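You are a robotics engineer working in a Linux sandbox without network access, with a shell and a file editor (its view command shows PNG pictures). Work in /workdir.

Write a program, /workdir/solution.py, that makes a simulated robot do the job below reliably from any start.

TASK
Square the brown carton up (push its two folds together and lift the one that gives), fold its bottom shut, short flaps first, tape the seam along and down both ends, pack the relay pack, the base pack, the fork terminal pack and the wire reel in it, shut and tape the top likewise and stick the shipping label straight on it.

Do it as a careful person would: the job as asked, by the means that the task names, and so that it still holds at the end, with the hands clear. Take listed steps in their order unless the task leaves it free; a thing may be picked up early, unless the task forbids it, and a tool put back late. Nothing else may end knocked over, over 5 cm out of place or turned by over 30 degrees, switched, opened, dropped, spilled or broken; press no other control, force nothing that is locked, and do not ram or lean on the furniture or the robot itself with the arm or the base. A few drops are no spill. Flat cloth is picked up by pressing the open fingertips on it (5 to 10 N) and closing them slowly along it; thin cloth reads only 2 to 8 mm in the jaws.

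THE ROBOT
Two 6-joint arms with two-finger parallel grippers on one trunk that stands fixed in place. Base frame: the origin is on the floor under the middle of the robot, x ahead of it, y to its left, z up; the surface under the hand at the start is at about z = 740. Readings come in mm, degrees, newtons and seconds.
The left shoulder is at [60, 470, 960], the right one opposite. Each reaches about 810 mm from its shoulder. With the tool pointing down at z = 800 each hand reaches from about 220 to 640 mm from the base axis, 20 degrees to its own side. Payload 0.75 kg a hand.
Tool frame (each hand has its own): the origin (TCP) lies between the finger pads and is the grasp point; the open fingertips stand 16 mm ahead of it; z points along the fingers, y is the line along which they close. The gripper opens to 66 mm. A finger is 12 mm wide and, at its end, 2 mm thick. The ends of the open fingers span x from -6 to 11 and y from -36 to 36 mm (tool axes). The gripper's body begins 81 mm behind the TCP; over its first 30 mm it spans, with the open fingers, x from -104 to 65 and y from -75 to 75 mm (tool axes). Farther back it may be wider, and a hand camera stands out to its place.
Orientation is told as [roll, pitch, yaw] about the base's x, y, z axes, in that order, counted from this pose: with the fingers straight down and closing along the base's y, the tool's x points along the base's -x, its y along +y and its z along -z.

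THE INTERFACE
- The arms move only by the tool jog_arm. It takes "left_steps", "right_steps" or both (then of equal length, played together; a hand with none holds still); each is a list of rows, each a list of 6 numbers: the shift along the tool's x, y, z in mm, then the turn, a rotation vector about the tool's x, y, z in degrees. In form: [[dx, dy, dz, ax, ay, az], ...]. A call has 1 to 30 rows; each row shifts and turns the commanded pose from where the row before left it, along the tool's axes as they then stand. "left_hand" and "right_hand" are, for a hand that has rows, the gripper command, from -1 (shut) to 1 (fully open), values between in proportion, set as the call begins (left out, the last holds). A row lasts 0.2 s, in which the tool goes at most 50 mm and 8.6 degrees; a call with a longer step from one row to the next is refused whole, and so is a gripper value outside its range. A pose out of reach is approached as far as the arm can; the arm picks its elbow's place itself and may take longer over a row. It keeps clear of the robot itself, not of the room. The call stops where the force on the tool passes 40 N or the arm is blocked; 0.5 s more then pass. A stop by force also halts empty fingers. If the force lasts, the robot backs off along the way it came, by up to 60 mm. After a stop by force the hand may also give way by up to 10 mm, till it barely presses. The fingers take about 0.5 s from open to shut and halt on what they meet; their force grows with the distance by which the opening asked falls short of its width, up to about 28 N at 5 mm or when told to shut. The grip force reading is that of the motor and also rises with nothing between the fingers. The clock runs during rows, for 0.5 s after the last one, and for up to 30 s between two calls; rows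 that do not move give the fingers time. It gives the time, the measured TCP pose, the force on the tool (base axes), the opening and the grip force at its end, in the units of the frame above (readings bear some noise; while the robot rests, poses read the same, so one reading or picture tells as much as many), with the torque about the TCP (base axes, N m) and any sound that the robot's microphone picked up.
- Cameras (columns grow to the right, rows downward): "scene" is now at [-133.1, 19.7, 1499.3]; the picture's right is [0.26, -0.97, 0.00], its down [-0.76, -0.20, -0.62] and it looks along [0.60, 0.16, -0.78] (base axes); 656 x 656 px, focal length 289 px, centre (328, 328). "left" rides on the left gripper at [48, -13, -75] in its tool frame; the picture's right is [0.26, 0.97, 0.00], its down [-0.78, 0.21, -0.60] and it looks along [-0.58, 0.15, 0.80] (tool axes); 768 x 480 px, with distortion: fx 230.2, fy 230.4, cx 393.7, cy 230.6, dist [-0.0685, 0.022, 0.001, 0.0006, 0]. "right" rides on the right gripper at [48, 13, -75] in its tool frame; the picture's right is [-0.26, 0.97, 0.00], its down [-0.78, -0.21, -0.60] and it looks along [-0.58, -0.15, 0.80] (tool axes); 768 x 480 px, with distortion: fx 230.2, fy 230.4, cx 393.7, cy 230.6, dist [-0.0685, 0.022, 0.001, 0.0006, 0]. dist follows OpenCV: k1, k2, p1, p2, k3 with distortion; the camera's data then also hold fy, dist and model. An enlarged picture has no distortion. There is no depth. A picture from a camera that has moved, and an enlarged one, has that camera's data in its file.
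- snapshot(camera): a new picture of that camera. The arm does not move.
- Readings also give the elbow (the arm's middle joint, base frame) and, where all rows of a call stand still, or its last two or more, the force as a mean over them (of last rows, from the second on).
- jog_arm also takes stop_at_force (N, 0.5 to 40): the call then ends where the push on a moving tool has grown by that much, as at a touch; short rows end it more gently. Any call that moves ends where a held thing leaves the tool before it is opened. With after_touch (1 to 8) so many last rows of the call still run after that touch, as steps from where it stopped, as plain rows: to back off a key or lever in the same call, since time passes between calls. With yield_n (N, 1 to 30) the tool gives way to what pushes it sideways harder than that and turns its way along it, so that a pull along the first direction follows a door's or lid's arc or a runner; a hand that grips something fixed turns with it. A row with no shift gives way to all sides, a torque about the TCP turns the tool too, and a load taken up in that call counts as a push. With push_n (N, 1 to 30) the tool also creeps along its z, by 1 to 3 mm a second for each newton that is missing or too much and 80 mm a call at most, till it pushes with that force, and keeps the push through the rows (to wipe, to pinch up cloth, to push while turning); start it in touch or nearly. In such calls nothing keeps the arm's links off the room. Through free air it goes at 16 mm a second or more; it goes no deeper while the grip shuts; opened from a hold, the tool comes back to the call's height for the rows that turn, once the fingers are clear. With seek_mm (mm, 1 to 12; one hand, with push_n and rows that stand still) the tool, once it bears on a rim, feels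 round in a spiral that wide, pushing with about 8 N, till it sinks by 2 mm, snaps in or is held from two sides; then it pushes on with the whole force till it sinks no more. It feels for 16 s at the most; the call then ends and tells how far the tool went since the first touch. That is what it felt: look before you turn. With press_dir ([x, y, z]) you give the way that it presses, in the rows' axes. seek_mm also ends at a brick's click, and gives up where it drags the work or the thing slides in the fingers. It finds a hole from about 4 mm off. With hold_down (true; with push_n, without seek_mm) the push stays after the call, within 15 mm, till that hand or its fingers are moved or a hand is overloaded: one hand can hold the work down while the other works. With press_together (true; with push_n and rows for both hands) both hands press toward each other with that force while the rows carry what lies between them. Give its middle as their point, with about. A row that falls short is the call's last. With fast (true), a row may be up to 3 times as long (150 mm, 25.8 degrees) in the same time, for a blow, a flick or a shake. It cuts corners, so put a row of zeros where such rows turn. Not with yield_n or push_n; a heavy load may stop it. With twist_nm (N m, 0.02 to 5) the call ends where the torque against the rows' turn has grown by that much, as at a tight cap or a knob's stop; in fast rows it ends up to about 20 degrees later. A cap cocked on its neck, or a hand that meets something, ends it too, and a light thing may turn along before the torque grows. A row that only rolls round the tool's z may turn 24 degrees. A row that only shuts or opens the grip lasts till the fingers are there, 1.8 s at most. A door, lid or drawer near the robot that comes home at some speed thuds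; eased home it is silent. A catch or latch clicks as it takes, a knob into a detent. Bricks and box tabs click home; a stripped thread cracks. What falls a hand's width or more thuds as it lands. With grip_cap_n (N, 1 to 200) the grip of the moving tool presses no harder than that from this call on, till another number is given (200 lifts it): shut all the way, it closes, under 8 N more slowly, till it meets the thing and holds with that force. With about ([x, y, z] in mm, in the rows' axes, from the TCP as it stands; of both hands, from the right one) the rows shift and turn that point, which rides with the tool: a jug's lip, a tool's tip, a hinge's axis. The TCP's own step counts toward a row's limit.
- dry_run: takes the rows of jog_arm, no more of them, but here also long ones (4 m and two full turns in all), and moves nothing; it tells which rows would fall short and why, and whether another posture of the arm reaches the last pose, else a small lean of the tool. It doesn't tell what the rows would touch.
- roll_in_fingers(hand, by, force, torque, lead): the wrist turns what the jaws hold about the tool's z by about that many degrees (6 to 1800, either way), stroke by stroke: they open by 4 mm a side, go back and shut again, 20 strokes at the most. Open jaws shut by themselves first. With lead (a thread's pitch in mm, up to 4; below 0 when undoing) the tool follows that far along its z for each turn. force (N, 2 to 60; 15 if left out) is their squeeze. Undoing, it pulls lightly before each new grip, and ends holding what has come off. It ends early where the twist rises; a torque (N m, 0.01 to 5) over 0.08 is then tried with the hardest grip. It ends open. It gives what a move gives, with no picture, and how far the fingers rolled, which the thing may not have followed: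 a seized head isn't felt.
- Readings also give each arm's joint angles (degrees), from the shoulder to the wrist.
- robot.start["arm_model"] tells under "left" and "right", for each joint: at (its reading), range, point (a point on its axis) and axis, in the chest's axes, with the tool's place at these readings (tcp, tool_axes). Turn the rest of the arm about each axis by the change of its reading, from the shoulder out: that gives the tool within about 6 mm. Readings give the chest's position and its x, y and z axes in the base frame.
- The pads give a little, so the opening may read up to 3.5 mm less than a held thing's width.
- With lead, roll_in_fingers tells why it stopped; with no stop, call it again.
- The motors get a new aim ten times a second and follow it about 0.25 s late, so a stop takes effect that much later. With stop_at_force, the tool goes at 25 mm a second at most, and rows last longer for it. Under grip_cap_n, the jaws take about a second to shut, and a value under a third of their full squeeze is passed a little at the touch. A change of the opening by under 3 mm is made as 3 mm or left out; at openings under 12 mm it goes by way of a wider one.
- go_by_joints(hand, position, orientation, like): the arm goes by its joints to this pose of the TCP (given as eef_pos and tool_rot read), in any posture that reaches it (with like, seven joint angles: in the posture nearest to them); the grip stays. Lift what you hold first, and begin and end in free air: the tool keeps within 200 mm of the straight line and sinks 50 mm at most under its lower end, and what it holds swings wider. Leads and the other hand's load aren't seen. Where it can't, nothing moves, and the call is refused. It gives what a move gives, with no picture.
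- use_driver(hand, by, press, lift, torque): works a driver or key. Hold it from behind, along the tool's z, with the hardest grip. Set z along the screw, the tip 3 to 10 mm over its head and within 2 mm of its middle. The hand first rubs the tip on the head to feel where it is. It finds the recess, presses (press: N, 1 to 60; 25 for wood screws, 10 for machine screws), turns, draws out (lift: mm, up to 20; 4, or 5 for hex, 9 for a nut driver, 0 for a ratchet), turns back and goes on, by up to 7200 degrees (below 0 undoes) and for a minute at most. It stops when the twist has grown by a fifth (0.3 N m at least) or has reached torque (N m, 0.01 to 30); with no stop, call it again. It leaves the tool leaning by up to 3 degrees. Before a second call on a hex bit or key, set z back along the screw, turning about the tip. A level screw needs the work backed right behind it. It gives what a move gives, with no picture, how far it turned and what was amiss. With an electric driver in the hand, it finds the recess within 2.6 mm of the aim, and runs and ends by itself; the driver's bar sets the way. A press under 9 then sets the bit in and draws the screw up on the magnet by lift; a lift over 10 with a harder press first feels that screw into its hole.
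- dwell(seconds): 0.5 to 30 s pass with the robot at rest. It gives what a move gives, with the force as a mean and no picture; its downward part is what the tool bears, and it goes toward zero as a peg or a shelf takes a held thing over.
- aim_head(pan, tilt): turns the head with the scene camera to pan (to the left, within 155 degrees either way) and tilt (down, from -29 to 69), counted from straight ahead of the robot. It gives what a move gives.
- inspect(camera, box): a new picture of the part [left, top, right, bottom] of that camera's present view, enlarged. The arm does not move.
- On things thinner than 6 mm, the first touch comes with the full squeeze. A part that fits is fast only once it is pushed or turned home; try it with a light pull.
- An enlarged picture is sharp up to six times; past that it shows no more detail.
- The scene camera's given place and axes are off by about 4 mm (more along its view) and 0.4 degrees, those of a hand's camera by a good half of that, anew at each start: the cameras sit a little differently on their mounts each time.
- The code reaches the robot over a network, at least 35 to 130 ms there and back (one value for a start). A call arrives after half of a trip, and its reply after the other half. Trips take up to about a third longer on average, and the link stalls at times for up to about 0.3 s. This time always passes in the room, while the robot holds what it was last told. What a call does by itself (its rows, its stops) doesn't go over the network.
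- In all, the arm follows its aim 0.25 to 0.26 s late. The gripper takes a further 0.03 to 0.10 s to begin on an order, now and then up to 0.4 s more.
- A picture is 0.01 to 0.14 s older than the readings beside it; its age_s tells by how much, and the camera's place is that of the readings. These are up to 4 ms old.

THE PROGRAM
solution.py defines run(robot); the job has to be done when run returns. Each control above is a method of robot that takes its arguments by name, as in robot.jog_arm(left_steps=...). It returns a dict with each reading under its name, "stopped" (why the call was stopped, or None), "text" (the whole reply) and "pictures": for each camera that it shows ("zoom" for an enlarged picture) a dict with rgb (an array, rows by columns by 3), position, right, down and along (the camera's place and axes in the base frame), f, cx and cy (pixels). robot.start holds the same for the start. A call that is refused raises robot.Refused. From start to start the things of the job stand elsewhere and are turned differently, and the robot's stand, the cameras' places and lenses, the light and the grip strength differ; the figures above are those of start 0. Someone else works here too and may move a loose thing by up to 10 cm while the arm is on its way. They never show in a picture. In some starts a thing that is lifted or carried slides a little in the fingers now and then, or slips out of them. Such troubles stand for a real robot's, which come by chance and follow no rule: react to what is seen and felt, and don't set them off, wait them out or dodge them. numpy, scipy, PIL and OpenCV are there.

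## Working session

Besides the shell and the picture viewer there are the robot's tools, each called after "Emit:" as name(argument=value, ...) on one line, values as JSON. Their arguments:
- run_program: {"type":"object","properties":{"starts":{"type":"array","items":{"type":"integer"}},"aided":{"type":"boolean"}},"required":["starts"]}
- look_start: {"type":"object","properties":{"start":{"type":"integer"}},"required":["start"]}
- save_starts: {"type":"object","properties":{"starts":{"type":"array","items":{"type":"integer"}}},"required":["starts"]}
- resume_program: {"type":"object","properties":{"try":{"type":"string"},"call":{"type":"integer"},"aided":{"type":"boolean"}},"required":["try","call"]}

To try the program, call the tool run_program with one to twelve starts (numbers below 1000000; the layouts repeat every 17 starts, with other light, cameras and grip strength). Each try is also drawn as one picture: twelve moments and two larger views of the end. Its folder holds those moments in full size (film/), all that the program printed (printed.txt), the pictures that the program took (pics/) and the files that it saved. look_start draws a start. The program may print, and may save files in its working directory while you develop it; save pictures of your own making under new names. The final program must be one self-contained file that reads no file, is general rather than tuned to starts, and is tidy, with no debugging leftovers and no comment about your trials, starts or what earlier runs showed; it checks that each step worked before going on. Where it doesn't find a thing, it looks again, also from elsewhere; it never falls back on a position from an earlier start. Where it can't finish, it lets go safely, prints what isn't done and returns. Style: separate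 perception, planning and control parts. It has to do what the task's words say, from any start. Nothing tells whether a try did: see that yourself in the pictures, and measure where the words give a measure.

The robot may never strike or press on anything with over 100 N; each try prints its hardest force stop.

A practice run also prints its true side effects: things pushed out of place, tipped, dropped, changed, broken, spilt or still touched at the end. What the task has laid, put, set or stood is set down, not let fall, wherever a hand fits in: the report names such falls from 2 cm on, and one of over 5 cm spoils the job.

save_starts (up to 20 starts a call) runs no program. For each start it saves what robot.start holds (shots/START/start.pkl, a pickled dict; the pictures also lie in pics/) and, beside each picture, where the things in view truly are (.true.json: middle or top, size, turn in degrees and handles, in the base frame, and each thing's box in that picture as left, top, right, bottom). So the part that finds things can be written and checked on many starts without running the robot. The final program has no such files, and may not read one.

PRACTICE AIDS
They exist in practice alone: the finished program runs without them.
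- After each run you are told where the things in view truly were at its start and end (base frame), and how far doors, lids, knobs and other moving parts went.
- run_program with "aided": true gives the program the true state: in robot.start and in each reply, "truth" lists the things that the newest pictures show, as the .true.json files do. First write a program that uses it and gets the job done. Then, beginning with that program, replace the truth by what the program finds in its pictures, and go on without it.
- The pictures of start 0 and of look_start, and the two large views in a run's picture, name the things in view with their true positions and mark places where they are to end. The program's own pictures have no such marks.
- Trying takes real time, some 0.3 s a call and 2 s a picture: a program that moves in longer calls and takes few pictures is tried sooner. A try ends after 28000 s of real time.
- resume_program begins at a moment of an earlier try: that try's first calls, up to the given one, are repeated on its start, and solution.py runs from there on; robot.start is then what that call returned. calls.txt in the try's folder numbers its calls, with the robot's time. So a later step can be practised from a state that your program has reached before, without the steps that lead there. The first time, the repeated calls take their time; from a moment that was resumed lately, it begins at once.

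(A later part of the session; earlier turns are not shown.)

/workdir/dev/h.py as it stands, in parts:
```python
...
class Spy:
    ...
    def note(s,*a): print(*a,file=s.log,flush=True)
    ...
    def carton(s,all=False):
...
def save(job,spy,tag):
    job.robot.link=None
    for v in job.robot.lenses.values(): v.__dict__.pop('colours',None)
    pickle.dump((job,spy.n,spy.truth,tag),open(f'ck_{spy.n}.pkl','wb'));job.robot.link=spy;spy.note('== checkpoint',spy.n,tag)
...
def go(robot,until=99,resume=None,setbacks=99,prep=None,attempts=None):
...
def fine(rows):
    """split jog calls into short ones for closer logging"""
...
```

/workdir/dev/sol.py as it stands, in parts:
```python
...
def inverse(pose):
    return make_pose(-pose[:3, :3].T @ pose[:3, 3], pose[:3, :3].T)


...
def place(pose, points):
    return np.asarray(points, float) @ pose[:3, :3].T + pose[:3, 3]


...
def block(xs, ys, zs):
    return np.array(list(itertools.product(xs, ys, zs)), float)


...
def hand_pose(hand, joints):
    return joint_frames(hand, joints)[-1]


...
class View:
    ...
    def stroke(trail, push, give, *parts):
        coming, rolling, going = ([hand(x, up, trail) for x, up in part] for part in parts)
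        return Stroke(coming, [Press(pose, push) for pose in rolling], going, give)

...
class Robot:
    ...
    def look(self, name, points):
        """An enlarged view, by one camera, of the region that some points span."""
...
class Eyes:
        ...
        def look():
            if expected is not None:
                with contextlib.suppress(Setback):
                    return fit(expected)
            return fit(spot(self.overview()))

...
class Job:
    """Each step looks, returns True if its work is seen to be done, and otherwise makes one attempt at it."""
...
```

```bash
cd /workdir; sed -n 1,61p src/60_job.py; sed -n 283,333p src/60_job.py; cat src/90_run.py; cat dev/tr.py; python3 dev/tr.py 118 119 120 123 | tail -130
```

```text
# ----------------------------------------------------------------------------------------------
# The job
# ----------------------------------------------------------------------------------------------

class Job:
    """Each step looks, returns True if its work is seen to be done, and otherwise makes one attempt at it."""

    def __init__(self, link):
        self.robot = Robot(link)
        self.eyes = Eyes(self.robot)
        self.bench = self.label = self.gun = self.gun_home = self.hold = self.sleeve = self.carton = None
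        self.items = {}
        self.attempt = 0
        self.is_far_end_taped = False

    def steps(self):
        return [("looking over the table", self.look_over_table, 3),
                ("making room for the carton", self.make_room, 16),
                ("drawing the carton to the middle", self.draw_carton_in, 7),
                ("squaring the carton up", self.square_up, 6),
                ("standing the carton up", self.stand_carton_up, 4),
                *self.sealing_steps("bottom"),
                ("turning the carton over", self.turn_over, 4),
                ("spreading the top flaps", self.spread_flaps, 5),
                *((f"packing the {name}", functools.partial(self.pack, name), 8) for name in PACKING),
                *self.sealing_steps("top"),
                ("sticking the label on", self.stick_label, 4),
                ("pressing the label down", self.press_label, 3)]

    def sealing_steps(self, end):
        return [(f"placing the carton to shut its {end}", self.place_for_sealing, 5),
                (f"folding the short {end} flaps", self.fold_short_flaps, 5),
                (f"folding the long {end} flaps", self.fold_long_flaps, 4),
                (f"taping the {end}", self.tape, 8)]

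    def persist(self, step, attempts):
        reason = Setback("it did not come out right")
        for attempt in range(attempts):
            self.attempt = attempt
            try:
                if step():
                    return
            except Setback as setback:
                reason = setback
                self.back_off()
        raise reason

    def back_off(self):
        self.robot.let_go(TABLE + 280)

    def is_placed(self, pose, goal):
        return is_near(pose, goal, 10 + 3 * self.attempt, 4 + 2 * self.attempt)

    @property
    def fixed(self):
        return fixtures(self.bench, self.label, self.gun)

    @property
    def obstacles(self):
        return self.fixed + list(self.items.values())

    def fold_long_flaps(self):
        """The flaps would spring up again, so the left hand stays on them. A raised short flap can jam them."""
        if self.attempt and self.see_carton().long_flaps[0] < 30:
            self.persist(self.place_for_sealing, 5)
            self.bend_short_flaps()
        robot, carton = self.robot, self.see_carton()
        above = carton.rim[2, 3] + 85
        if min(carton.long_flaps) < 70:
            paths = long_flap_paths(carton)
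            robot.approach({**paths, "left": paths["left"] + holding_path(carton.rim)}, above)
            robot.move(part_of(paths, 0, 2), grip=dict.fromkeys(SIDE, 66))
            robot.move(part_of(paths, 2), SLOW)
            self.carton = carton.with_long_flaps(CREASED, CREASED)
            robot.wait(CREASE_SECONDS)
            robot.move({"left": holding_path(carton.rim)[:1], "right": [Press(paths["right"][-1].pose, -8 * Z)]}, 12)
            carton = self.eyes.carton(carton._replace(flaps=(90, CREASED, 90, 90)))
        else:
            robot.approach({"left": holding_path(carton.rim)}, above)
        holding = holding_path(carton.rim)
        robot.move({"left": holding[:2]}, grip={"left": 50})
        robot.settle("left")
        robot.move({"left": holding[2:]}, SLOW)
        robot.lift(["right"], above)
        robot.park("right")
        carton = self.eyes.carton(carton._replace(flaps=SHUT))
        if min(carton.long_flaps) < 70:
            raise Setback("the long flaps are not held down")
        self.carton = carton
        return True

    def tape(self):
        robot, aside = self.robot, (0, 3, 6, -4, 9, -8)[self.attempt % 6]
        if not robot.arms["left"].force.any():
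            carton = self.see_carton()
            if self.is_far_end_taped and not tape_gaps(self.eyes.view_of(carton), carton):
                self.gun, self.is_far_end_taped = self.eyes.lying_gun(self.gun), False
                return True
            self.persist(self.fold_long_flaps, 3)
        self.take_gun()
        for _ in range(2):
            self.show_gun(place(gun_beside(self.carton), ROLLER))
            self.adopt_hold(self.seen_hold())
            if is_near(self.hold, GUN_HANGING, 10, 6):
                break
        self.run_tape(aside)
        robot.put_back("right")
        robot.lift(["right"], TABLE + 150)
        robot.park("right")
        return False

    def take_gun(self):
def run(robot):
    job = Job(robot)
    remaining = job.steps()
    while remaining:
        name, step, attempts = remaining[0]
        try:
            job.persist(step, attempts)
        except Setback as setback:
            print(f"Stopped while {name}: {setback}. Not done: {', '.join(entry[0] for entry in remaining)}.")
            break
        remaining.pop(0)
    job.back_off()
"""table of tape runs: seen stray, give, and true-minus-read lateral place of the roller"""
import sys,re,glob,numpy as np
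rows=[]
for f in sorted(sum((glob.glob(f'/workdir/runs/{p}_*/log.txt') for p in sys.argv[1:]),[])):
    runs=[]
    for l in open(f):
        if 'take_gun' in l and (not runs or runs[-1]['r']): runs.append(dict(r=[],fits=[]))
        m=re.search(r'fit tape gun in the hand \[([^]]*)\]',l)
        if m and runs: runs[-1]['fits'].append((len(runs[-1]['r']),[float(x) for x in m[1].split()]))
        m=re.search(r' (roll):(\d+).* r\[[^]]*\] o(\d+).*rol\[([^]]*)\].*TRUE\[([^]]*)\] d(\S+) lean(\S+)',l)
        if m:
            e,t=[list(map(int,x.split())) for x in m.group(4,5)];h=''.join(w[0] for w in re.findall('rip|snap|thud',l));R=runs[-1]['r']
            if R and R[-1][0]==m[2]: h=R.pop()[4]+h
            R.append((m[2],e,t,float(m[6]),h,int(m[3]),'kt=-' in l or 'fb=' in l))
    for r in runs:
        if not r['r']: continue
        L=sorted({int(x[0]) for x in r['r']})[-3:];q=[x for x in r['r'] if int(x[0]) in L]
        fit=[v for n,v in r['fits'] if n>0]
        if len(q)<10 or not fit: continue
        v=fit[0];stray=-(v[2]-np.radians(v[4])*191.5+np.radians(v[3])*-50.5)
        D=[x[2][1]-x[1][1] for x in q]
        rows.append((f[14:26],stray,q[0][1][0],q[1][1][0],q[1][3],q[1][5],*D,*[x[2][1] for x in q],''.join(x[4] for x in q[:3]),q[3][4]+q[4][4],q[6][4],''.join(x[4] for x in q[7:])))
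for r in rows: print(r[0],f'stray{r[1]:5.1f} x{r[2]:4d}{r[3]:4d} d{r[4]:3.0f} o{r[5]} D',*[f'{x:3d}' for x in r[6:15]],'| y',*[f'{r[16+k]:3d}' for k in (1,4,6,7,8)],*r[26:],sep=' ')
import pickle;pickle.dump(rows,open('/workdir/dev/tr.pkl','wb'))
118_start205 stray -4.0 x 106  90 d 11 o24 D   3   2   2   2   5   4   7  12   9 | y   0   7   8  12  12 rrrr rr rrrrr rr
118_start205 stray -5.5 x 105  91 d 11 o24 D   4   0  -3  -3  -1  -5   0   3 -10 | y  -3   1   2   6  -2 rr rr rrrrr r
118_start206 stray -4.1 x 110  95 d 10 o25 D   6   1   0  -1   2   1   0  -1  -2 | y  -1   3   1   0   0 rr rr rrrrr rr
118_start206 stray -0.6 x 107  95 d 10 o25 D   7   5   5   3   6   3   1   0   0 | y   2   4  -2  -1   2 rr rr rrrrr rr
118_start213 stray -5.1 x 113 100 d  7 o24 D   5   3   0  -1   0   0  -2  -4  -5 | y   2   3  -1  -6  -5 rr rr rrrr rr
118_start213 stray  0.7 x 110  99 d  8 o24 D   3   2   5   3   3   1  -3  -1  -2 | y  -1   2  -2  -1   1 rsrsrr rr rrrrr r
118_start214 stray  7.3 x 109  95 d 10 o24 D   4   4   9   7   8   7   6   6   7 | y   0   1   2   5   7 rr rr rrrrr rr
118_start214 stray -2.2 x 106  93 d 10 o24 D   2   1   2   0   4   3   1  -8  -8 | y  -1   4   1  -5  -5 rr rr rrrrr rrsr
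118_start215 stray -1.1 x 115 105 d  8 o23 D   6   3   2   4   3   2   2  -1  -1 | y   0   4   4   1   0 rr rr rrrrr rr
118_start215 stray  3.8 x 115 105 d  8 o23 D   3   6   8   7   9   5   8   6   6 | y   4   5   6   6  10 rr rr rrrrr rr
118_start216 stray -0.5 x 117 108 d  8 o23 D   6   5   4   2   5   1  -2  -2  -8 | y   4   5   1  -2  -5 rrr rrr rrrrr rr
118_start216 stray  4.1 x 113 106 d  7 o23 D   2   4   4   2   1   1   1   0  -1 | y   1  -3   0   0  -1 rr rr rrrrr rr
118_start217 stray -2.8 x 108  93 d 11 o24 D   3   1   3  -2   0  -2   1   3   5 | y  -1   2   1   3   5 rr rr rrrrr rr
118_start217 stray  0.2 x 109  96 d 10 o24 D   5   1   4   2   4   4   8   6   9 | y  -1   5  10   7  11 rr rr rrrrr rr
118_start218 stray -0.5 x 109  90 d  9 o24 D   2   1   4   2   4   5   7   3   5 | y   7   3   9   3   5 rr rr rrrrr rr
118_start218 stray -2.6 x 108  95 d 10 o24 D   3   3   1   1   0   1   0   3  -4 | y   0   1   1   5   2 rr rr rrrrr r
118_start219 stray -3.6 x 111 100 d  8 o24 D   4   5   3   1   3   3   0  -2  -5 | y   2   4   0  -3  -3 rr rr rrrrr rr
118_start219 stray  1.2 x 110 100 d  8 o24 D   6   4   7   4   7   6   4   7   7 | y   3   6   3   7  10 rr rr rrrrr rr
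118_start220 stray -4.2 x 112 102 d  8 o23 D   4   5   0   0  -1   0   4   7   4 | y   2   3   7   6   6 rr rr rrrrr rrr
118_start220 stray  4.9 x 113 103 d  7 o23 D   5   4   7   9  13  14  15  19  13 | y   1   9  16  21  21 rsrr rr rrrrr 
118_start227 stray  0.1 x 114 104 d  8 o24 D   3   3   2   1   3   0   0   1   2 | y  -1   3   1   1   2 rr rr rrrrr rr
118_start227 stray  0.0 x 112 103 d  8 o24 D   3   4   5   3   5   2   8   8   9 | y   0   4   9   8  11 rr rr rrrrr rrr
119_start205 stray-11.4 x 105  92 d 11 o25 D   0  -4  -8 -13  -9 -11  -6   3  -1 | y  -6  -3  -4   1  -1 r srr rrrrr rr
119_start205 stray -4.7 x 108  92 d 10 o24 D   2   1  -1   0   1  -2   2   1  -2 | y   0   0  -1   1  -1 rr rr rrrrr rr
119_start205 stray -0.1 x 106  92 d 10 o25 D   2  -2   3  -1   3   0   4   3   3 | y  -5  -2   2   2   4 rr rr rrrrr rr
119_start220 stray -0.2 x 114 105 d  7 o23 D   5   3   4   2   3   3   5   3   3 | y  -3  -1   2   0   1 rr rr rrrrr rr
119_start220 stray  2.9 x 114 105 d  7 o23 D   3   5   4   4   6   1   7   5  -1 | y   1  -1   3   3   4 rr rr rrrrr r
119_start228 stray -0.4 x 117 109 d  6 o23 D   4   2   2   1   1   0   0   0   0 | y  -2  -2  -1  -2  -1 rr rr rrrrr rr
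119_start228 stray  1.6 x 115 107 d  6 o23 D   4   5   5   4   4   3   4   2  -4 | y   1   1   0  -1  -2 rr rr rrrrr r
119_start229 stray -2.6 x 113 101 d  8 o24 D   4   2   1   4   6   5   6   6   3 | y  -1   6   3   4   2 rr rr rrrrr rr
119_start230 stray -2.3 x 118 112 d  5 o23 D   8   6   5   2   4   3   0  -3  -2 | y   2   2  -2  -6  -6 rr rr rrrrr rr
119_start230 stray -2.5 x 115 108 d  7 o23 D   7   5   7   1   3   1  -1  -3  -6 | y   1   1  -2  -4  -6 rr rr rrrrr rr
119_start231 stray -3.4 x 111  99 d 10 o24 D   2   0   1  -1   2  -1   2   4   4 | y  -3   0   0   1   2 rr rr rrrrr rr
119_start231 stray -2.7 x 109 100 d  9 o24 D   4   5   3   2   8   3   6   3  -2 | y   0   6   7   2   0 rr rr rrrrr rr
119_start232 stray  3.1 x 114 106 d  7 o23 D   6   6   7   7   7   6   5   2   4 | y   2   2  -1   1   1 rr rr rrrrr rr
119_start232 stray  2.8 x 114 106 d  7 o23 D   3   3   5   4   6   3   1   4   1 | y  -2   0  -9  -3  -1 rr rr rrrrr r
119_start233 stray  2.4 x 119 113 d  6 o23 D   4   4   6   3   6   5   2  -1  -1 | y   0   2  -2  -6  -5 rr rr rrrrr rr
119_start233 stray  2.4 x 115 108 d  7 o23 D   6   5   6   5   5   4   2   2  -2 | y   2   1  -1   1   0 rr rr rrrrr rr
119_start234 stray -0.7 x 117 109 d  6 o23 D   8  10   8   2   5   1   2  -1   0 | y   8   4   2   0   1 rr rr rrrrr rr
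119_start234 stray  3.2 x 117 110 d  6 o23 D   4   5   7   5   2   2   2   1  -2 | y   0  -1   0   0  -1 rr rr rrrrr rr
119_start235 stray -0.4 x 114 104 d  7 o23 D   4   5   3   5   7   6   7   6   4 | y  -2   5   4   2   2 rr rr rrrrr rr
119_start235 stray  1.1 x 113 103 d  8 o23 D   5   5   4   2   4   3  10  10  11 | y  -1   0   7   7   9 rr rr rrrrr rr
119_start236 stray -0.3 x 111  99 d  8 o24 D   4   3   4   2   6   4   8   8   6 | y   1   4   6   4   4 rr rr rrrr rr
119_start236 stray  2.3 x 109  98 d  8 o24 D   6   2   4   2   4   3   8   9   9 | y  -1   1   7   7   8 rr rr rrrrr rr
119_start237 stray -3.6 x 107  92 d 11 o25 D   3   1   1   0   1   0   5   0  -2 | y   0   2   4  -2  -1 rr rr rrrrr rr
119_start237 stray  3.8 x 106  90 d 11 o25 D   5   3   6   6   6   5   6   5   3 | y   0   0   1   4   5 rr rr rrrrr rr
120_start229 stray -5.4 x 112 101 d  7 o23 D   6   4   0  -2   1  -2   2   3   4 | y   0   3   1   2   4 rr rr rrrrr rr
120_start229 stray -2.5 x 112 102 d  7 o24 D   2   4   2   2   5   3   6   8   3 | y   0   5   5   8   4 rr rr rrrrr rr
120_start240 stray  1.7 x 116 107 d  7 o23 D   8   9   8   5   6   5   7   4   3 | y   4   4   5   0   2 rr rr rrrrr rr
120_start240 stray  4.2 x 116 108 d  7 o23 D   9  10  11   9  10   6   5   6   6 | y   6   3  -1   3   4 rr rr rrrrr rr
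120_start241 stray -4.1 x 105  89 d 12 o25 D   5   3   2  -2  -4  -3  -8 -10 -10 | y   0  -5 -10 -12 -11 rr rr rrs 
120_start241 stray  0.9 x 108  94 d  9 o24 D   7   5   5   2   3   3   0   1   0 | y   4  -2  -3  -1  -2 rr rr rrrrr rr
120_start241 stray -3.5 x 109  95 d 11 o25 D   1  -1  -1  -4  -3  -3  -7 -11 -13 | y  -3  -6 -12 -15 -14 rr rr s 
120_start241 stray -0.4 x 106  89 d 12 o25 D   4   1   4   0   1   1  -8  -5  -8 | y  -2  -3 -13 -10 -10 rr rr rs 
120_start241 stray  0.8 x 106  89 d 12 o25 D   4   1   5   2   3   2   0  -3  -8 | y   4   2   0  -1  -3 rr rr rrrrr rrsr
120_start242 stray -1.0 x 117 108 d  7 o23 D   3   1   2  -1   1  -1   1  -2  -1 | y   0   0   0  -5  -3 rr rrr rrrrr rr
120_start242 stray -1.5 x 116 103 d  7 o23 D   3   5   2   0   3  -1   1   4   2 | y   5   0  -1   1   3 rr rr rrrrr rr
120_start243 stray -3.6 x 111  98 d  9 o24 D   3   3   1   3   4   2   8   5   5 | y   0   2   4   3   2 rr rr rrrrr rr
120_start243 stray -0.2 x 113  93 d  8 o23 D   5   3   1   4   8   4  10  13  12 | y   8   4   7  10  11 rr rr rrrrr rr
120_start244 stray  1.5 x 113 102 d  7 o24 D   3   5   6   7   7   3   3  -4  -7 | y  -1   3   1  -7  -7 rr rr rrrrr rr
120_start244 stray -0.7 x 111  98 d  9 o24 D   3   3   2   2   3   2   5   7   8 | y  -3   0   2   5   7 rr rr rrrrr rr
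120_start245 stray  3.8 x 114 104 d  8 o23 D   5   6   7   3   5   4   3   4   4 | y   3  -1  -2   0   1 rr rr rrrrr rr
120_start245 stray -1.1 x 110 103 d  8 o24 D   5   5   4   0   2   1   2   2  -6 | y   0   0  -1  -2  -2 rr rr rrrrr r
120_start246 stray -4.2 x 114 104 d  7 o23 D   5   5   2   1   0  -1   2   5   4 | y   1  -1   1   2   4 rr rr rrrrr rr
120_start246 stray  1.1 x 116 106 d  6 o23 D   3   3   5   4   2   3   3   5   5 | y  -1  -1  -1   3   3 rr rr rrrrr rr
120_start247 stray -6.8 x 119 113 d  5 o23 D   7   3   0   0   0  -4  -3  -1  -4 | y  -4   3  -1  -2  -4 rr rr rrrrr rr
120_start247 stray  0.3 x 116 109 d  6 o23 D   7   6   9   3   5   2   1   2  -1 | y   2   1  -1   1   0 rr rr rrrrr rr
120_start248 stray  2.5 x 115 106 d  7 o23 D   4   6   6   4   4   4   4   0   2 | y   0   0   1  -1   1 rr rrr rrrrr rr
120_start248 stray  0.4 x 114 103 d  8 o23 D   4   5   6   4   4   4   5   5   1 | y   0   2   3   3   1 rr rr rrrrr rr
120_start249 stray -7.4 x 112  99 d 10 o24 D   2   0  -3  -4  -2  -1  -6  -7  -6 | y  -4   1  -4  -9  -5 rr rr rrr 
120_start249 stray -3.1 x 113 102 d  9 o24 D   3   3   0   2   3   2   8   4   2 | y   0   2   7   0  -1 rr rr rrrrr rr
120_start249 stray -0.5 x 111 101 d  8 o24 D   4   3   2   3   6   4   5   5  -2 | y   1   2   2   1   2 rr rr rrrrr r
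120_start250 stray  2.7 x 116 107 d  7 o23 D   7   9   9   4   3   2  -2   0  -2 | y   3  -1  -5  -1  -3 rr rr rrrrr rr
120_start250 stray  1.9 x 116 109 d  6 o23 D   4   5   5   3   3   1   1   3   1 | y  -1  -3  -1   3   4 rr rr rrrrr rr
123_start263 stray -7.7 x 112  97 d  9 o24 D   5   2  -1  -4   0  -2   1   5   4 | y   0   4   2   3   3 rr rr rrrrr rr
123_start263 stray  0.8 x 112  98 d  8 o24 D   5   7   5   0   2   0   3   3   5 | y   4   1   1   5   4 rr rr rrrrr rr
123_start264 stray -6.2 x 110  98 d  9 o25 D   0   0  -3  -5  -1  -2  -6  -6  -4 | y  -5   1  -5  -9  -6 r srr rrrrr 
123_start264 stray -8.2 x 110  98 d  9 o24 D   2   0  -2  -5  -2  -1  -5  -4  -5 | y   0   5  -1  -2  -2 rr rr rrrrr rr
123_start264 stray -2.6 x 108  96 d 10 o25 D   4   1   5  -2   0  -2  -7  -5  -9 | y  -1  -1  -9 -11  -9 rsrsrr rr rrrrr r
123_start265 stray -3.4 x 117 107 d  6 o23 D   5   2   4   3   5   3   3   7   7 | y   0   5   5   7   5 rr rr rrrrr rr
123_start265 stray  2.3 x 117 110 d  6 o23 D   2   3   6   4   5   4   5   5   4 | y  -3   0   3   3   3 rsrr rr rrrrr rr
123_start266 stray -9.4 x 107  90 d 12 o25 D   7   1  -3  -2  -1  -4  -6   8   2 | y  -2   3  -6   7   2 r srr rs rr
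123_start266 stray -3.1 x 108  92 d 12 o25 D   2   0   0   1   4  -2 -14 -25 -30 | y   5   5 -15 -24 -26 rr rr rs 
123_start266 stray -7.2 x 108  93 d 11 o24 D   5   4   1   0   1   0  -2   0  -2 | y  -1  -1  -6  -5  -5 rr rr rrrrr r
123_start266 stray -2.8 x 104  87 d 12 o25 D   5   4   3   4   4   0  -4   7  -9 | y   1   5  -7   6  -2 rr rr rr r
123_start266 stray -1.8 x 105  91 d 12 o25 D   7   5   4   1   4   5  -3   1  -9 | y   6   4  -5   2   0 rr rr rrrr sr
123_start266 stray -4.2 x 105  87 d 13 o25 D   4   2   1   0   1  -1  -9  -3 -10 | y   5   9  -3   2   3 rr rr rrr r
123_start266 stray -2.5 x 107  91 d 12 o25 D   5   2   3   2   7   5   2  -1  -8 | y  -4  -2  -8  -8  -9 r srr rs r
123_start266 stray -3.0 x 104  89 d 13 o25 D   6   2   1   0   4  -8 -14  -8 -15 | y  11  11  -8  -3  -2 rr rr rs rrr
123_start266 stray -3.0 x 104  90 d 12 o25 D   6   5   1   1   3   4   0   3  -6 | y   3   1  -2  -1  -1 rr rr rrrrr r
123_start267 stray -0.0 x 115 105 d  7 o23 D   5   6   6   0   3   2   7   5   5 | y   4   1   4   1   3 rr rr rrrrr rr
123_start267 stray  3.1 x 114 104 d  7 o23 D   3   4   5   3   5   2   5   5   4 | y   2  -2  -1   4   5 rr rr rrrrr rr
123_start268 stray-10.8 x 113 100 d  9 o24 D   5   0  -4  -8 -12 -12 -20 -22 -20 | y  -1  -5 -14 -22 -20 rr rr rs 
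123_start268 stray -0.2 x 114 103 d  7 o23 D   4   4   3   0   0  -3   0   9   8 | y   6   0   0   8   7 rr rr rrrr rr
123_start268 stray  4.9 x 115 105 d  8 o23 D   3   6   7   3   5   5   7   6   5 | y   2   0   2   5   5 rr rr rrrrr rr
123_start269 stray -4.3 x 110  98 d  9 o24 D   5   3   4   0  -1  -1  -2  -3  -4 | y   4   0  -3  -2  -3 rr rr rrrrr rr
123_start269 stray -1.8 x 109  94 d 11 o24 D   2   0   0   0   1   3   3   1  -1 | y   1  -3  -1  -1   0 rr rr rrrrr rr
123_start270 stray -0.0 x 116 109 d  5 o22 D   4   5   7   2   5   5   6   5   5 | y   0   2   3   0   0 rr rr rrrrr rr
123_start270 stray  1.9 x 115 108 d  6 o23 D   5   5   6   2   6   4   5   8   8 | y   0   2   3   6   9 rr rr rrrrr rr
123_start271 stray  0.8 x 114 105 d  7 o23 D   4   4   5   3   4   4   7   2   3 | y   2   1   4  -1   1 rr rr rrrrr rr
123_start271 stray  2.9 x 114 105 d  7 o23 D   3   5   5   3   5   4   5   6   4 | y   1   2   3   5   8 rr rr rrrrr rr
123_start272 stray  0.1 x 120 114 d  5 o22 D   7   6   6   3   3   4   3  -3  -1 | y   4   0   3  -4  -3 rrr rr rrrrr rr
123_start272 stray  4.8 x 115 106 d  7 o23 D   5   8  10   5   6   4   3   6   5 | y   3   0  -2   3   4 rr rr rrrr rr
123_start273 stray -8.9 x 105  86 d 12 o25 D   3  -2  -3  -6  -5  -8 -12  -3  -5 | y  -1  -4 -12  -3  -4 r srr rs rr
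123_start273 stray -8.4 x 103  85 d 13 o25 D   1  -2  -5  -4  -4  -5  -3  -6  -5 | y   2  -1  -3  -3  -4 rr rr rrrrr rr
123_start273 stray  1.0 x 103  89 d 11 o25 D   0   0   3   1   4   3   4   5   2 | y   0  -2  -1   4   2 rrr rr rrrrr rr
123_start274 stray  1.6 x 116 108 d  7 o23 D   7   6   9   7   7   7   5   5   5 | y   3   2   3   1   2 rr rr rrrrr rr
123_start274 stray  2.8 x 116 108 d  7 o23 D   8   9   9   5   6   6   4   6   5 | y   2   3   3   3   3 rr rr rrrrr rr
```

```bash
cd /workdir; ls runs | tail -5; grep -n "HALF_LENGTH\b.*=\|ROLLER_RADIUS.*=\|^ROLLER\b" src/*.py | head; grep " roll:" runs/124_*/log.txt | sed -E 's/ l\[[^]]*\] o[0-9]+ F\[[^]]*\]//; s/ q\[[^]]*\]//; s/ C\[.*t[0-9]+//' | cut -c1-170 | head -70
```

```text
123_start271
123_start272
123_start273
123_start274
124_start266
src/20_models.py:6:HALF_LENGTH, HALF_WIDTH, HALF_HEIGHT, FLAP, CARD = 110, 75, 50.7, 75, 3
src/20_models.py:113:ROLLER, ROLLER_RADIUS = np.array([141.5, -50.5, 0]), 12
src/35_finding.py:160:    shapes = sleeve_shape(sleeve.rise), place(shift(y=HALF_LENGTH) @ rx(-tilt) @ shift(y=-HALF_LENGTH), FLAT_CARTON)
299 t663 jog_ roll:2332  r[ 486 -144  391] o22 F[14  6  2] rol[140  -1  23] TRUE[139   6  28] d0 lean-2/1 fb=91 kb=90 kw=89 lb=97 lw=89 rb=94
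300 t664 jog_ roll:2332  r[ 487 -145  356] o22 F[15  6  1] rol[141  -2 -12] TRUE[140   4  -9] d0 lean-2/0 fb=91 kb=90 kw=89 lb=97 lw=89 rb=94
301 t665 jog_ roll:2332  r[ 486 -145  326] o22 F[1 0 0] rol[140  -1 -42] TRUE[142   5 -39] d1 lean-2/0 fb=91 kb=90 kw=89 lb=97 lw=89 rb=94
302 t666 jog_ roll:2332  r[ 485 -145  322] o22 F[-4 -1 -5] rol[139  -2 -46] TRUE[139   5 -42] d0 lean-2/1 fb=91 kb=90 kw=89 lb=97 lw=89 rb=94
303 t668 jog_ roll:2333  r[ 485 -147  320] o22 F[-8 -3 -7] rol[138  -6 -47] TRUE[139   1 -45] d1 lean-1/0 fb=91 kb=90 kw=89 lb=97 lw=89 rb=94
304 t669 jog_ roll:2336  r[ 472 -141  320] o22 F[15  3 -3] rol[121  -4 -47] TRUE[131   2 -46] d3 lean-1/-0 fb=91 kb=90 kw=89 lb=97 lw=89 rb=94
305 t670 jog_ roll:2336  r[ 464 -137  320] o23 F[16  3 -2] rol[108  -3 -47] TRUE[129   2 -47] d6 lean-0/0 fb=91 kb=90 kw=89 lb=97 lw=89 rb=94
306 t671 jog_ roll:2336  r[ 464 -137  320] o23 F[ 5  0 -4] rol[108  -3 -46] TRUE[129   4 -47] d6 lean-1/0 fb=91 kb=90 kw=89 lb=97 lw=89 rb=94
307 t672 jog_ roll:2338  r[ 453 -133  324] o24 F[16  3 -2] rol[ 96  -2 -43] TRUE[130   2 -45] d10 lean-0/-0 fb=91 kb=90 kw=89 lb=97 lw=89 rb=94 heard: rip
308 t673 jog_ roll:2338  r[ 451 -133  338] o25 F[  5  -1 -10] rol[ 92  -1 -28] TRUE[128  -1 -31] d11 lean0/-0 fb=91 kb=90 kt=-1 kw=89 lb=97 lw=89 rb=94
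309 t674 jog_ roll:2338  r[ 451 -133  353] o25 F[  2  -1 -10] rol[ 92  -1 -13] TRUE[130   0 -16] d11 lean0/-0 fb=91 kb=90 kt=-1 kw=89 lb=97 lw=89 rb=94
310 t675 jog_ roll:2338  r[ 451 -132  365] o25 F[  4  -2 -10] rol[92 -1 -1] TRUE[130  -1  -5] d11 lean1/-0 fb=91 kb=90 kt=-1 kw=89 lb=97 lw=89 rb=94
311 t676 jog_ roll:2338  r[ 450 -132  365] o25 F[ 5  0 -5] rol[91 -1 -1] TRUE[130  -1  -4] d11 lean1/-0 fb=91 kb=90 kt=-1 kw=89 lb=97 lw=89 rb=94
312 t678 jog_ roll:2340  r[ 467 -137  366] o23 F[-10  -5  -9] rol[114  -1  -1] TRUE[130  -5  -3] d5 lean2/-0 fb=91 kb=90 kt=-1 kw=89 lb=97 lw=89 rb=94
313 t679 jog_ roll:2340  r[ 480 -142  370] o22 F[-12  -4 -10] rol[133  -3   2] TRUE[134  -8   2] d1 lean2/-0 fb=91 kb=90 kt=-1 kw=89 lb=97 lw=89 rb=94
314 t680 jog_ roll:2340  r[ 479 -143  387] o22 F[-13  -5 -11] rol[132  -3  19] TRUE[133  -9  18] d1 lean2/-0 fb=91 kb=90 kt=-1 kw=89 lb=97 lw=89 rb=94
315 t681 jog_ roll:2340  r[ 479 -143  403] o22 F[-12  -6 -12] rol[132  -3  35] TRUE[133  -9  34] d1 lean2/-0 fb=91 kb=90 kt=-1 kw=89 lb=97 lw=89 rb=94
316 t682 jog_ roll:2340  r[ 479 -143  405] o22 F[ 5  1 -2] rol[132  -3  37] TRUE[132  -9  36] d0 lean2/-0 fb=91 kb=90 kt=-1 kw=89 lb=97 lw=89 rb=94
320 t692 jog_ roll:2332  r[282 -72 349] o22 F[ 0 -1 -3] rol[104   8  47] TRUE[106   4  50] d0 lean1/-1 fb=91 kb=90 kt=-1 kw=89 lb=97 lw=89 rb=94
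321 t692 jog_ roll:2332  r[282 -72 349] o22 F[ 1 -2 -3] rol[104   8  47] TRUE[106   4  50] d0 lean1/-1 fb=91 kb=90 kt=-1 kw=89 lb=97 lw=89 rb=94
322 t694 jog_ roll:2333  r[281 -73 347] o22 F[ 0 -1 -5] rol[100   5  41] TRUE[101   0  43] d0 lean1/-2 fb=91 kb=90 kt=-1 kw=89 lb=97 lw=89 rb=94
323 t695 jog_ roll:2336  r[278 -71 326] o22 F[0 0 2] rol[93  6 16] TRUE[92  1 17] d-0 lean1/-3 fb=91 kb=90 kt=-1 kw=89 lb=97 lw=89 rb=94
324 t696 jog_ roll:2336  r[275 -69 316] o22 F[0 0 5] rol[91  9  7] TRUE[96  2 14] d2 lean0/-3 fb=91 kb=90 kw=89 lb=97 lw=89 rb=94 heard: snap, rip
325 t697 jog_ roll:2336  r[275 -68 314] o22 F[0 4 2] rol[90 10  5] TRUE[97  1 14] d3 lean0/-3 fb=91 kb=90 kw=89 lb=97 lw=89 rb=94
326 t698 jog_ roll:2338  r[266 -68 309] o23 F[ 0 -7  0] rol[80  5 -1] TRUE[92 -3 15] d5 lean1/-4 fb=91 kb=90 kw=89 lb=97 lw=89 rb=94 heard: rip
327 t699 jog_ roll:2338  r[253 -63 309] o23 F[ 0 -7  1] rol[66  5 -1] TRUE[80 -2 16] d6 lean1/-4 fb=91 kb=90 kw=89 lb=97 lw=89 rb=94
328 t700 jog_ roll:2338  r[243 -59 309] o23 F[ 1 -8 -1] rol[56  7 -1] TRUE[69 -2 15] d6 lean1/-4 fb=91 kb=90 kw=89 lb=97 lw=89 rb=94 heard: rip
329 t702 jog_ roll:2338  r[243 -58 309] o23 F[0 3 0] rol[55  7 -1] TRUE[69 -2 16] d6 lean1/-4 fb=91 kb=90 kw=89 lb=97 lw=89 rb=94
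331 t707 jog_ roll:2336  r[241 -58 308] o23 F[0 1 5] rol[55  9 -1] TRUE[68 -2 16] d6 lean0/-4 fb=90 kb=90 kw=89 lb=95 lw=89 rb=94
332 t708 jog_ roll:2336  r[240 -57 307] o23 F[0 5 1] rol[54  9 -3] TRUE[67 -3 16] d6 lean1/-4 fb=90 kb=90 kw=89 lb=94 lw=89 rb=94
333 t709 jog_ roll:2338  r[228 -55 303] o23 F[ 1 -7  0] rol[41  8 -6] TRUE[56 -6 15] d7 lean1/-5 fb=90 kb=90 kw=89 lb=94 lw=89 rb=94
334 t710 jog_ roll:2338  r[210 -51 301] o23 F[ 2 -7  0] rol[23  6 -8] TRUE[ 38 -11  14] d7 lean1/-6 fb=90 kb=90 kw=89 lb=94 lw=89 rb=94
335 t711 jog_ roll:2338  r[193 -46 301] o23 F[ 3 -7  0] rol[ 5  5 -9] TRUE[ 22 -16  15] d8 lean2/-7 fb=90 kb=90 kw=89 lb=94 lw=89 rb=94
336 t712 jog_ roll:2338  r[177 -42 300] o23 F[ 2 -6  0] rol[-11   4  -9] TRUE[  6 -16  15] d8 lean2/-7 fb=90 kb=90 kw=89 lb=94 lw=89 rb=94
337 t713 jog_ roll:2338  r[160 -36 300] o23 F[ 3 -7  0] rol[-29   5  -9] TRUE[-12 -15  15] d8 lean2/-7 fb=90 kb=90 kw=89 lb=94 lw=89 rb=94
338 t714 jog_ roll:2338  r[144 -32 300] o23 F[ 3 -8  0] rol[-46   4  -9] TRUE[-29 -16  16] d9 lean2/-7 fb=90 kb=90 kw=89 lb=94 lw=89 rb=94 heard: snap
339 t716 jog_ roll:2338  r[127 -27 299] o23 F[ 3 -7  0] rol[-63   4 -10] TRUE[-45 -17  16] d9 lean2/-7 fb=90 kb=90 kw=89 lb=94 lw=89 rb=94
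340 t717 jog_ roll:2338  r[110 -22 300] o23 F[ 4 -7  0] rol[-82   4  -9] TRUE[-64 -18  16] d8 lean2/-8 fb=90 kb=90 kw=89 lb=94 lw=89 rb=94
341 t718 jog_ roll:2338  r[ 94 -18 299] o23 F[ 4 -8 -1] rol[-98   3  -9] TRUE[-80 -18  16] d8 lean2/-7 fb=90 kb=90 kw=89 lb=94 lw=89 rb=94
342 t719 jog_ roll:2338  r[ 79 -15 300] o23 F[ 5 -8 -1] rol[-113    2   -9] TRUE[-95 -20  17] d9 lean2/-7 fb=90 kb=90 kw=89 lb=94 lw=89 rb=94
343 t720 jog_ roll:2338  r[ 78 -14 299] o23 F[ 2 -2 -2] rol[-114    2   -9] TRUE[-96 -19  17] d9 lean2/-7 fb=90 kb=90 kw=89 lb=94 lw=89 rb=94
344 t722 jog_ roll:2332  r[ 47  -8 298] o22 F[ 5 -8 -5] rol[-131    0    6] TRUE[-139  -25    1] d-2 lean2/-8 fb=90 kb=90 kw=89 lb=94 lw=89 rb=93
345 t723 jog_ roll:2332  r[ 30  -3 290] o22 F[0 1 0] rol[-140    3   13] TRUE[-146  -22    9] d-1 lean1/-8 fb=90 kb=90 kw=89 lb=94 lw=89 rb=93
346 t724 jog_ roll:2332  r[ 29  -3 267] o22 F[0 1 0] rol[-141    2  -11] TRUE[-147  -22  -16] d-2 lean1/-8 fb=90 kb=90 kw=89 lb=94 lw=89 rb=93
347 t725 jog_ roll:2332  r[ 29  -3 267] o22 F[ 0  1 -4] rol[-141    3  -11] TRUE[-147  -22  -16] d-2 lean1/-8 fb=90 kb=90 kw=89 lb=94 lw=89 rb=93
348 t726 jog_ roll:2333  r[ 29  -3 265] o22 F[ 0  2 -3] rol[-141    1  -14] TRUE[-148  -23  -20] d-2 lean2/-7 fb=90 kb=90 kw=89 lb=94 lw=89 rb=93
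349 t728 jog_ roll:2336  r[ 50  -8 264] o22 F[-8 11 -5] rol[-118    0  -11] TRUE[-125  -26  -17] d-2 lean2/-9 fb=90 kb=90 kw=89 lb=94 lw=89 rb=93
350 t729 jog_ roll:2336  r[ 50  -8 265] o22 F[-3  1 -4] rol[-117    0  -10] TRUE[-127  -26  -18] d-3 lean2/-9 fb=90 kb=90 kw=89 lb=94 lw=89 rb=93
351 t730 jog_ roll:2338  r[ 58 -11 261] o23 F[-4  2  1] rol[-108    0  -13] TRUE[-126  -25  -22] d-3 lean2/-12 fb=90 kb=90 kw=89 lb=94 lw=89 rb=93
352 t731 jog_ roll:2338  r[ 58 -11 245] o23 F[-5  1  1] rol[-108   -1  -29] TRUE[-127  -27  -40] d-4 lean2/-12 fb=90 kb=90 kw=89 lb=94 lw=89 rb=93
353 t732 jog_ roll:2338  r[ 58 -11 239] o23 F[-4  1  1] rol[-108    0  -34] TRUE[-126  -27  -44] d-3 lean2/-12 fb=90 kb=90 kw=89 lb=94 lw=89 rb=93
354 t733 jog_ roll:2338  r[ 58 -11 239] o23 F[-3  0 -4] rol[-108    0  -35] TRUE[-125  -27  -44] d-3 lean2/-12 fb=90 kb=90 kw=89 lb=94 lw=89 rb=93
355 t734 jog_ roll:2340  r[ 43  -6 242] o23 F[ 5 -8 -2] rol[-125    1  -34] TRUE[-137    7  -45] d-4 lean0/-3 fb=90 kb=90 kw=89 lb=94 lw=89 rb=93
356 t735 jog_ roll:2340  r[ 34  -3 254] o23 F[  1   1 -11] rol[-135    1  -24] TRUE[-146    9  -35] d-4 lean-0/-2 fb=90 kb=90 kw=89 lb=94 lw=89 rb=93
357 t736 jog_ roll:2340  r[ 35  -4 271] o23 F[ 0  0 -9] rol[-135    1   -7] TRUE[-147    8  -19] d-4 lean0/-2 fb=90 kb=90 kw=89 lb=94 lw=89 rb=93
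358 t738 jog_ roll:2340  r[ 34  -4 287] o23 F[  0   0 -10] rol[-135    2    9] TRUE[-147    8   -3] d-4 lean0/-2 fb=90 kb=90 kw=89 lb=94 lw=89 rb=93
359 t739 jog_ roll:2340  r[ 35  -4 305] o23 F[  0   0 -10] rol[-134    1   28] TRUE[-146    8   16] d-4 lean0/-2 fb=90 kb=90 kw=89 lb=94 lw=89 rb=93
360 t740 jog_ roll:2340  r[ 35  -4 323] o23 F[  0   0 -10] rol[-134    2   45] TRUE[-146    9   34] d-4 lean0/-1 fb=90 kb=90 kw=89 lb=94 lw=89 rb=93
361 t741 jog_ roll:2340  r[ 35  -4 329] o23 F[  0   0 -10] rol[-135    2   51] TRUE[-146    8   40] d-4 lean0/-2 fb=90 kb=90 kw=89 lb=94 lw=89 rb=93
362 t742 jog_ roll:2340  r[ 35  -4 329] o23 F[-1  1 -4] rol[-135    1   51] TRUE[-147    9   39] d-4 lean0/-1 fb=90 kb=90 kw=89 lb=94 lw=89 rb=93
```

```bash
cd /workdir; sed -n 105,135p src/20_models.py; grep -n "def on_long_flap" -A16 src/44_carton.py; grep -n "def holding_path" -A12 src/44_carton.py; grep -n "HAND_CLOUD\|FINGER" src/*.py | head -20; grep -n "tape:\|lay_strip" runs/124_*/log.txt | cut -c1-150 | head -20
```

```text
LABEL = box_shape(LABEL_LENGTH, LABEL_WIDTH, 0.2)
FED_LABEL = LABEL + FEEDER_HEIGHT * Z
FEEDER = box_shape(118, 120, FEEDER_HEIGHT) + 26 * X

GUN_HEIGHT = 29
GUN_HANDLE = np.vstack([block((-154.5, -26), (-23, -8), (-13, 13)), block((-151, -29), (-26.5, -4.5), (-13, 13)),
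                        block((-151, -29), (-23, -8), (-17, 17))])
GUN = shape_of(GUN_HANDLE, drum(34, 10.5, 52.2, (-25, 25), 32))
ROLLER, ROLLER_RADIUS = np.array([141.5, -50.5, 0]), 12
GUN_WITH_TAPE = shape_of(*GUN, np.vstack([drum(*ROLLER[:2], ROLLER_RADIUS, (-24, 24), 12),
                                          block((75,), (35,), (-24, 24))]))

HAND_BODY = np.vstack([block((-6, 11), (-36, 36), (0,)), block((-25, 25), (-75, 75), (-97, -127)),
                       block((-104,), (-22, 22), (-106, -151)), block((65,), (-20, 20), (-97,)),
                       block((-35, 35), (-35, 35), (-250,))])


166:def on_long_flap(rim, hand, angle, radius, off, slope, camera_side=-Z):
167-    """A hand that stands off the outer face of its long flap, at a radius from the hinge."""
168-    inward, up = radius * sin(angle) - off * cos(angle), radius * cos(angle) + off * sin(angle)
169-    return rim @ from_side(hand, (0, SIDE[hand] * (HALF_WIDTH + CARD / 2 - inward), up), slope, camera_side)
170-
171-
172-def long_flap_paths(carton):
173-    """The right hand folds its flap against the left one as a prop, then clamps that edge while the left one folds."""
174-    rim, across = carton.rim, carton.rim[:3, 1]
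175-    is_creased = carton.long_flaps[0] > 30
176-    left_start, right_start = np.minimum(carton.long_flaps, (0, 35 * is_creased))
177-    prop = -10 if is_creased else 20
178-    left = functools.partial(on_long_flap, rim, "left")
179-
180-    def right(angle, off=2):
181-        return on_long_flap(rim, "right", angle, 52 + angle / 15, off, 50 + angle / 5, -X) @ shift(y=-33)
182-
204:def holding_path(rim):
205-    """The left hand follows its creased flap's edge down with its pads, and ends across the seam on both flaps."""
206-    def on_edge(angle, up):
207-        return on_long_flap(rim @ shift(-52), "left", 90, FLAP * sin(angle) + angle / 6, FLAP * cos(angle) + up,
208-                            27 - angle / 10)
209-
210-    return [shift(*rim[:3, 0] * 30) @ on_edge(32, 22), on_edge(35, 16),
211-            *(Press(on_edge(angle, 10), -np.interp(angle, (40, 60, 80), (0, 2, 4)) * Z) for angle in range(40, 81, 10)),
212-            Press(on_edge(90, 12), -12 * Z)]
213-
214-
23:295 t656 jog_ run_tape:2298  r[ 291 -280  438] o22 F[-2 -1 -7] rol[  -8 -187   70] q[ 41  87 114] TRUE[  -9 -181   73] d0 lean-2/0 C[ 293 -180  866
27:298 t662 jog_ lay_strip:2308  r[ 488 -144  415] o22 F[8 3 1] rol[141   0  47] q[ 37  78 123] TRUE[139   5  52] d-0 lean-2/0 C[ 293 -180  866] y-17 
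49:319 t690 jog_ lay_strip:2313  r[282 -72 349] o22 F[ 0 -2 -3] rol[104   8  47] q[105 -35  17] TRUE[106   4  50] d0 lean1/-1 C[ 293 -180  866] y-17 t
60:330 t706 jog_ lay_strip:2320  l[329 -48 186] o50 F[-1  0  9] C[ 293 -178  866] y-17 t90 fb=90 kb=90 kw=89 lb=95 lw=89 rb=94
93:363 t744 jog_ lay_strip:2323  l[325 -51 257] o50 F[ 0  0 -1] C[ 303 -180  866] y-15 t90 fb=90 kb=90 kw=89 lb=94 lw=89 rb=93
94:366 t752 jog_ lay_strip:2325  r[220 -59 376] o23 F[ 0  2 -4] rol[38  2 70] q[110 -47  15] TRUE[23  3 59] d-4 lean0/-1 C[ 303 -180  866] y-15 t90 fb
95:367 t755 jog_ run_tape:2300  r[ 185 -277  381] o22 F[3 3 0] rol[ 14 -95  75] q[79 24 63] TRUE[   8 -130   63] d2 lean-32/-3 C[ 303 -180  866] y-15 
96:368 t756 jog_ run_tape:2300  r[ 183 -279  380] o22 F[ 1  0 -3] rol[ 13 -99  73] q[74 23 68] TRUE[  10 -139   53] d2 lean-31/-5 C[ 303 -180  866] y-
97:REFUSED go_by_joints run_tape:2300 it found no way there; nothing moved
98:372 t762 jog_ tape:2244  r[ 291 -279  445] o22 F[-1 -1 -8] rol[ -10 -185   77] q[ 41  88 115] TRUE[ -23 -228   78] d1 lean12/-4 C[ 303 -180  866] y
99:373 t768 jog_ tape:2244  r[ 451 -589  214] o22 F[-9  4 -7] rol[ 425 -389  -67] q[  5  71 -28] TRUE[ 355 -422 -126] d-2 lean33/54 C[ 303 -180  866] 
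100:374 t770 jog_ tape:2244  r[ 473 -625  201] o22 F[ 0  0 -5] rol[ 453 -402  -77] q[  2  69 -38] TRUE[ 386 -450 -137] d-3 lean33/49 C[ 303 -180  866]
101:375 t772 jog_ tape:2244  r[ 477 -627  127] o22 F[-1  0 -1] rol[ 460 -404 -148] q[  3  56 -40] TRUE[ 437 -431 -156] d-3 lean55/33 C[ 303 -180  866]
102:376 t776 jog_ tape:2244  r[ 478 -628   20] o22 F[ 0  0 -2] rol[ 461 -405 -257] q[  5  40 -42] TRUE[ 466 -408 -166] d4 lean78/9 C[ 303 -180  866] y
103:377 t777 jog_ tape:2244  r[ 477 -628   17] o22 F[0 0 5] C[ 303 -180  866] y-15 t90
104:378 t779 jog_ tape:2244  r[ 477 -629   17] o56 F[0 0 3] C[ 303 -180  866] y-15 t90
105:379 t781 jog_ tape:2244  r[ 465 -628   56] o56 F[-4  1  0] C[ 303 -180  866] y-15 t90
106:380 t783 jog_ tape:2245  r[ 465 -627  152] o56 F[-2  0 -2] C[ 303 -180  866] y-15 t90
```

```bash
cd /workdir; cat > solution.py <<'EOF'
import sys;sys.path.insert(0,'/workdir/dev')
import h
from h import *
def prep(job,spy):
    h.fine(3)(job,spy)
    call=spy.robot
    roll=Job.roll;cnt=[0]
    def myroll(self,stroke):
        if stroke.coming: return roll(self,stroke)
        inner=Spy.__getattr__
        def ga(s,name):
            f=inner(s,name)
            if name!='jog_arm': return f
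            def g(**k):
                r=f(**k);cnt[0]+=1
                rim=self.carton.rim;L=hand_pose('left',np.delete(r['left_joint angles'],2)+self.robot.arms['left'].offset)
                s.note('     left',np.round((inverse(rim)@L)[:3,3]),r['left_wrist_force'])
                if cnt[0] in (2,3,4,5,6):
                    for c in ('left','right'): Image.fromarray(r['pictures'][c]['rgb']).save(f'p_{cnt[0]}_{c}.png') if c in r.get('pictures',{}) else Image.fromarray(inner(s,'snapshot')(camera=c)['pictures'][c]['rgb']).save(f'p_{cnt[0]}_{c}.png')
                    Image.fromarray(self.robot.look('scene',place(rim,block((-130,130),(-100,100),(0,100)))).rgb).save(f'p_{cnt[0]}_scene.png')
                return r
            return g
        Spy.__getattr__=ga
        roll(self,stroke)
        raise Halt
    Job.roll=myroll
def run(robot): h.go(robot,until=8,setbacks=0,resume=('123_start266',276),prep=prep,attempts=1)
EOF
```

```text
(no output)
```

Emit:
resume_program(try="123_start266", call=276, aided=true)

```text
start 266: the program ran to its end; ended at 750 s after 118 calls; force stops 0; side effects: spares carton back bottom is still touched; spares carton front bottom is still touched; spares gun is still touched; picture: runs/125_start266/film.png
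truly, at the start (base frame, mm): brown carton middle [383.0, -163.0, 742.0], turned -88.0 degrees; relay pack middle [385.0, 180.0, 759.0], turned -170.0 degrees; brown carton inside top [338.0, -165.0, 818.0], turned -88.0 degrees; base pack middle [305.0, 193.0, 757.0], turned -1.0 degrees; fork terminal pack middle [342.0, 51.0, 755.0], turned -112.0 degrees; wire reel middle [492.0, 17.0, 758.0], turned 99.0 degrees; shipping label middle [509.0, 136.0, 815.0], turned -75.0 degrees; brown carton left wall middle [382.0, -128.0, 748.0], turned to 2.0 degrees (shut 90.0, open 0.0); brown carton left bottom flap middle [297.0, -131.0, 748.0], turned to 0.0 degrees (shut 90.0, open 0.0); brown carton front bottom flap middle [294.0, -166.0, 742.0], turned to 0.0 degrees (shut 90.0, open 0.0); brown carton left top flap middle [467.0, -126.0, 748.0], turned to 0.0 degrees (shut 90.0, open 0.0); brown carton front top flap middle [472.0, -161.0, 742.0], turned to 0.0 degrees (shut 90.0, open 0.0); brown carton back wall middle [387.0, -313.0, 751.0], turned to 178.0 degrees (shut 90.0, open 0.0); brown carton back bottom flap middle [298.0, -316.0, 751.0], turned to 0.0 degrees (shut 90.0, open 0.0); brown carton back top flap middle [476.0, -311.0, 751.0], turned to 0.0 degrees (shut 90.0, open 0.0); label feeder middle [534.0, 143.0, 777.0], turned -75.0 degrees
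truly, at the end (base frame, mm): brown carton middle [293.0, -180.0, 866.0], turned -17.0 degrees; relay pack middle [388.0, 311.0, 759.0], turned -91.0 degrees; brown carton inside top [315.0, -107.0, 911.0], turned -17.0 degrees; base pack middle [286.0, 312.0, 757.0], turned -91.0 degrees; fork terminal pack middle [483.0, 311.0, 755.0], turned -91.0 degrees; wire reel middle [564.0, 312.0, 758.0], turned -170.0 degrees; shipping label middle [509.0, 136.0, 815.0], turned -75.0 degrees; brown carton left bottom flap middle [246.0, -86.0, 908.0], turned to 97.0 degrees (shut 90.0, open 0.0); brown carton back bottom flap middle [330.0, -71.0, 917.0], turned to 89.9 degrees (shut 90.0, open 0.0); brown carton front bottom flap middle [304.0, -144.0, 916.0], turned to 90.6 degrees (shut 90.0, open 0.0); brown carton left wall middle [210.0, -74.0, 866.0], turned to 88.8 degrees (shut 90.0, open 0.0); red tape gun middle [296.0, -296.0, 1128.0], turned -125.0 degrees; brown carton back wall middle [341.0, -34.0, 866.0], turned to 91.2 degrees (shut 90.0, open 0.0); brown carton right bottom flap middle [388.0, -128.0, 910.0], turned to 93.9 degrees (shut 90.0, open 0.0); brown carton left top flap middle [210.0, -74.0, 781.0], turned to 0.0 degrees (shut 90.0, open 0.0); brown carton right wall middle [424.0, -140.0, 866.0], turned to 88.8 degrees (shut 90.0, open 0.0)
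truly, parts that move: brown carton left wall turns from 90 (shut) to 0 (open) degrees: 2 at the start, 2 to 88.8 on the way, 88.8 at the end; brown carton left bottom flap turns from 90 (shut) to 0 (open) degrees: 0 at the start, 0 to 97 on the way, 97 at the end; brown carton front bottom flap turns from 90 (shut) to 0 (open) degrees: 0 at the start, 0 to 90.7 on the way, 90.6 at the end; brown carton left top flap turns from 90 (shut) to 0 (open) degrees: 0 at the start, 0 to 0 on the way, 0 at the end; brown carton front top flap turns from 90 (shut) to 0 (open) degrees: 0 at the start, 0 to 6.8 on the way, 6.5 at the end; brown carton back wall turns from 90 (shut) to 0 (open) degrees: 178 at the start, 91.2 to 178 on the way, 91.2 at the end; brown carton back bottom flap turns from 90 (shut) to 0 (open) degrees: 0 at the start, 0 to 89.9 on the way, 89.9 at the end; brown carton back top flap turns from 90 (shut) to 0 (open) degrees: 0 at the start, -0.8 to 0 on the way, -0.8 at the end
setback 394 no tape was laid on the seam tape:2243 run_tape:2302
GAVE UP taping the bottom 
8:276, end 394 159s
```

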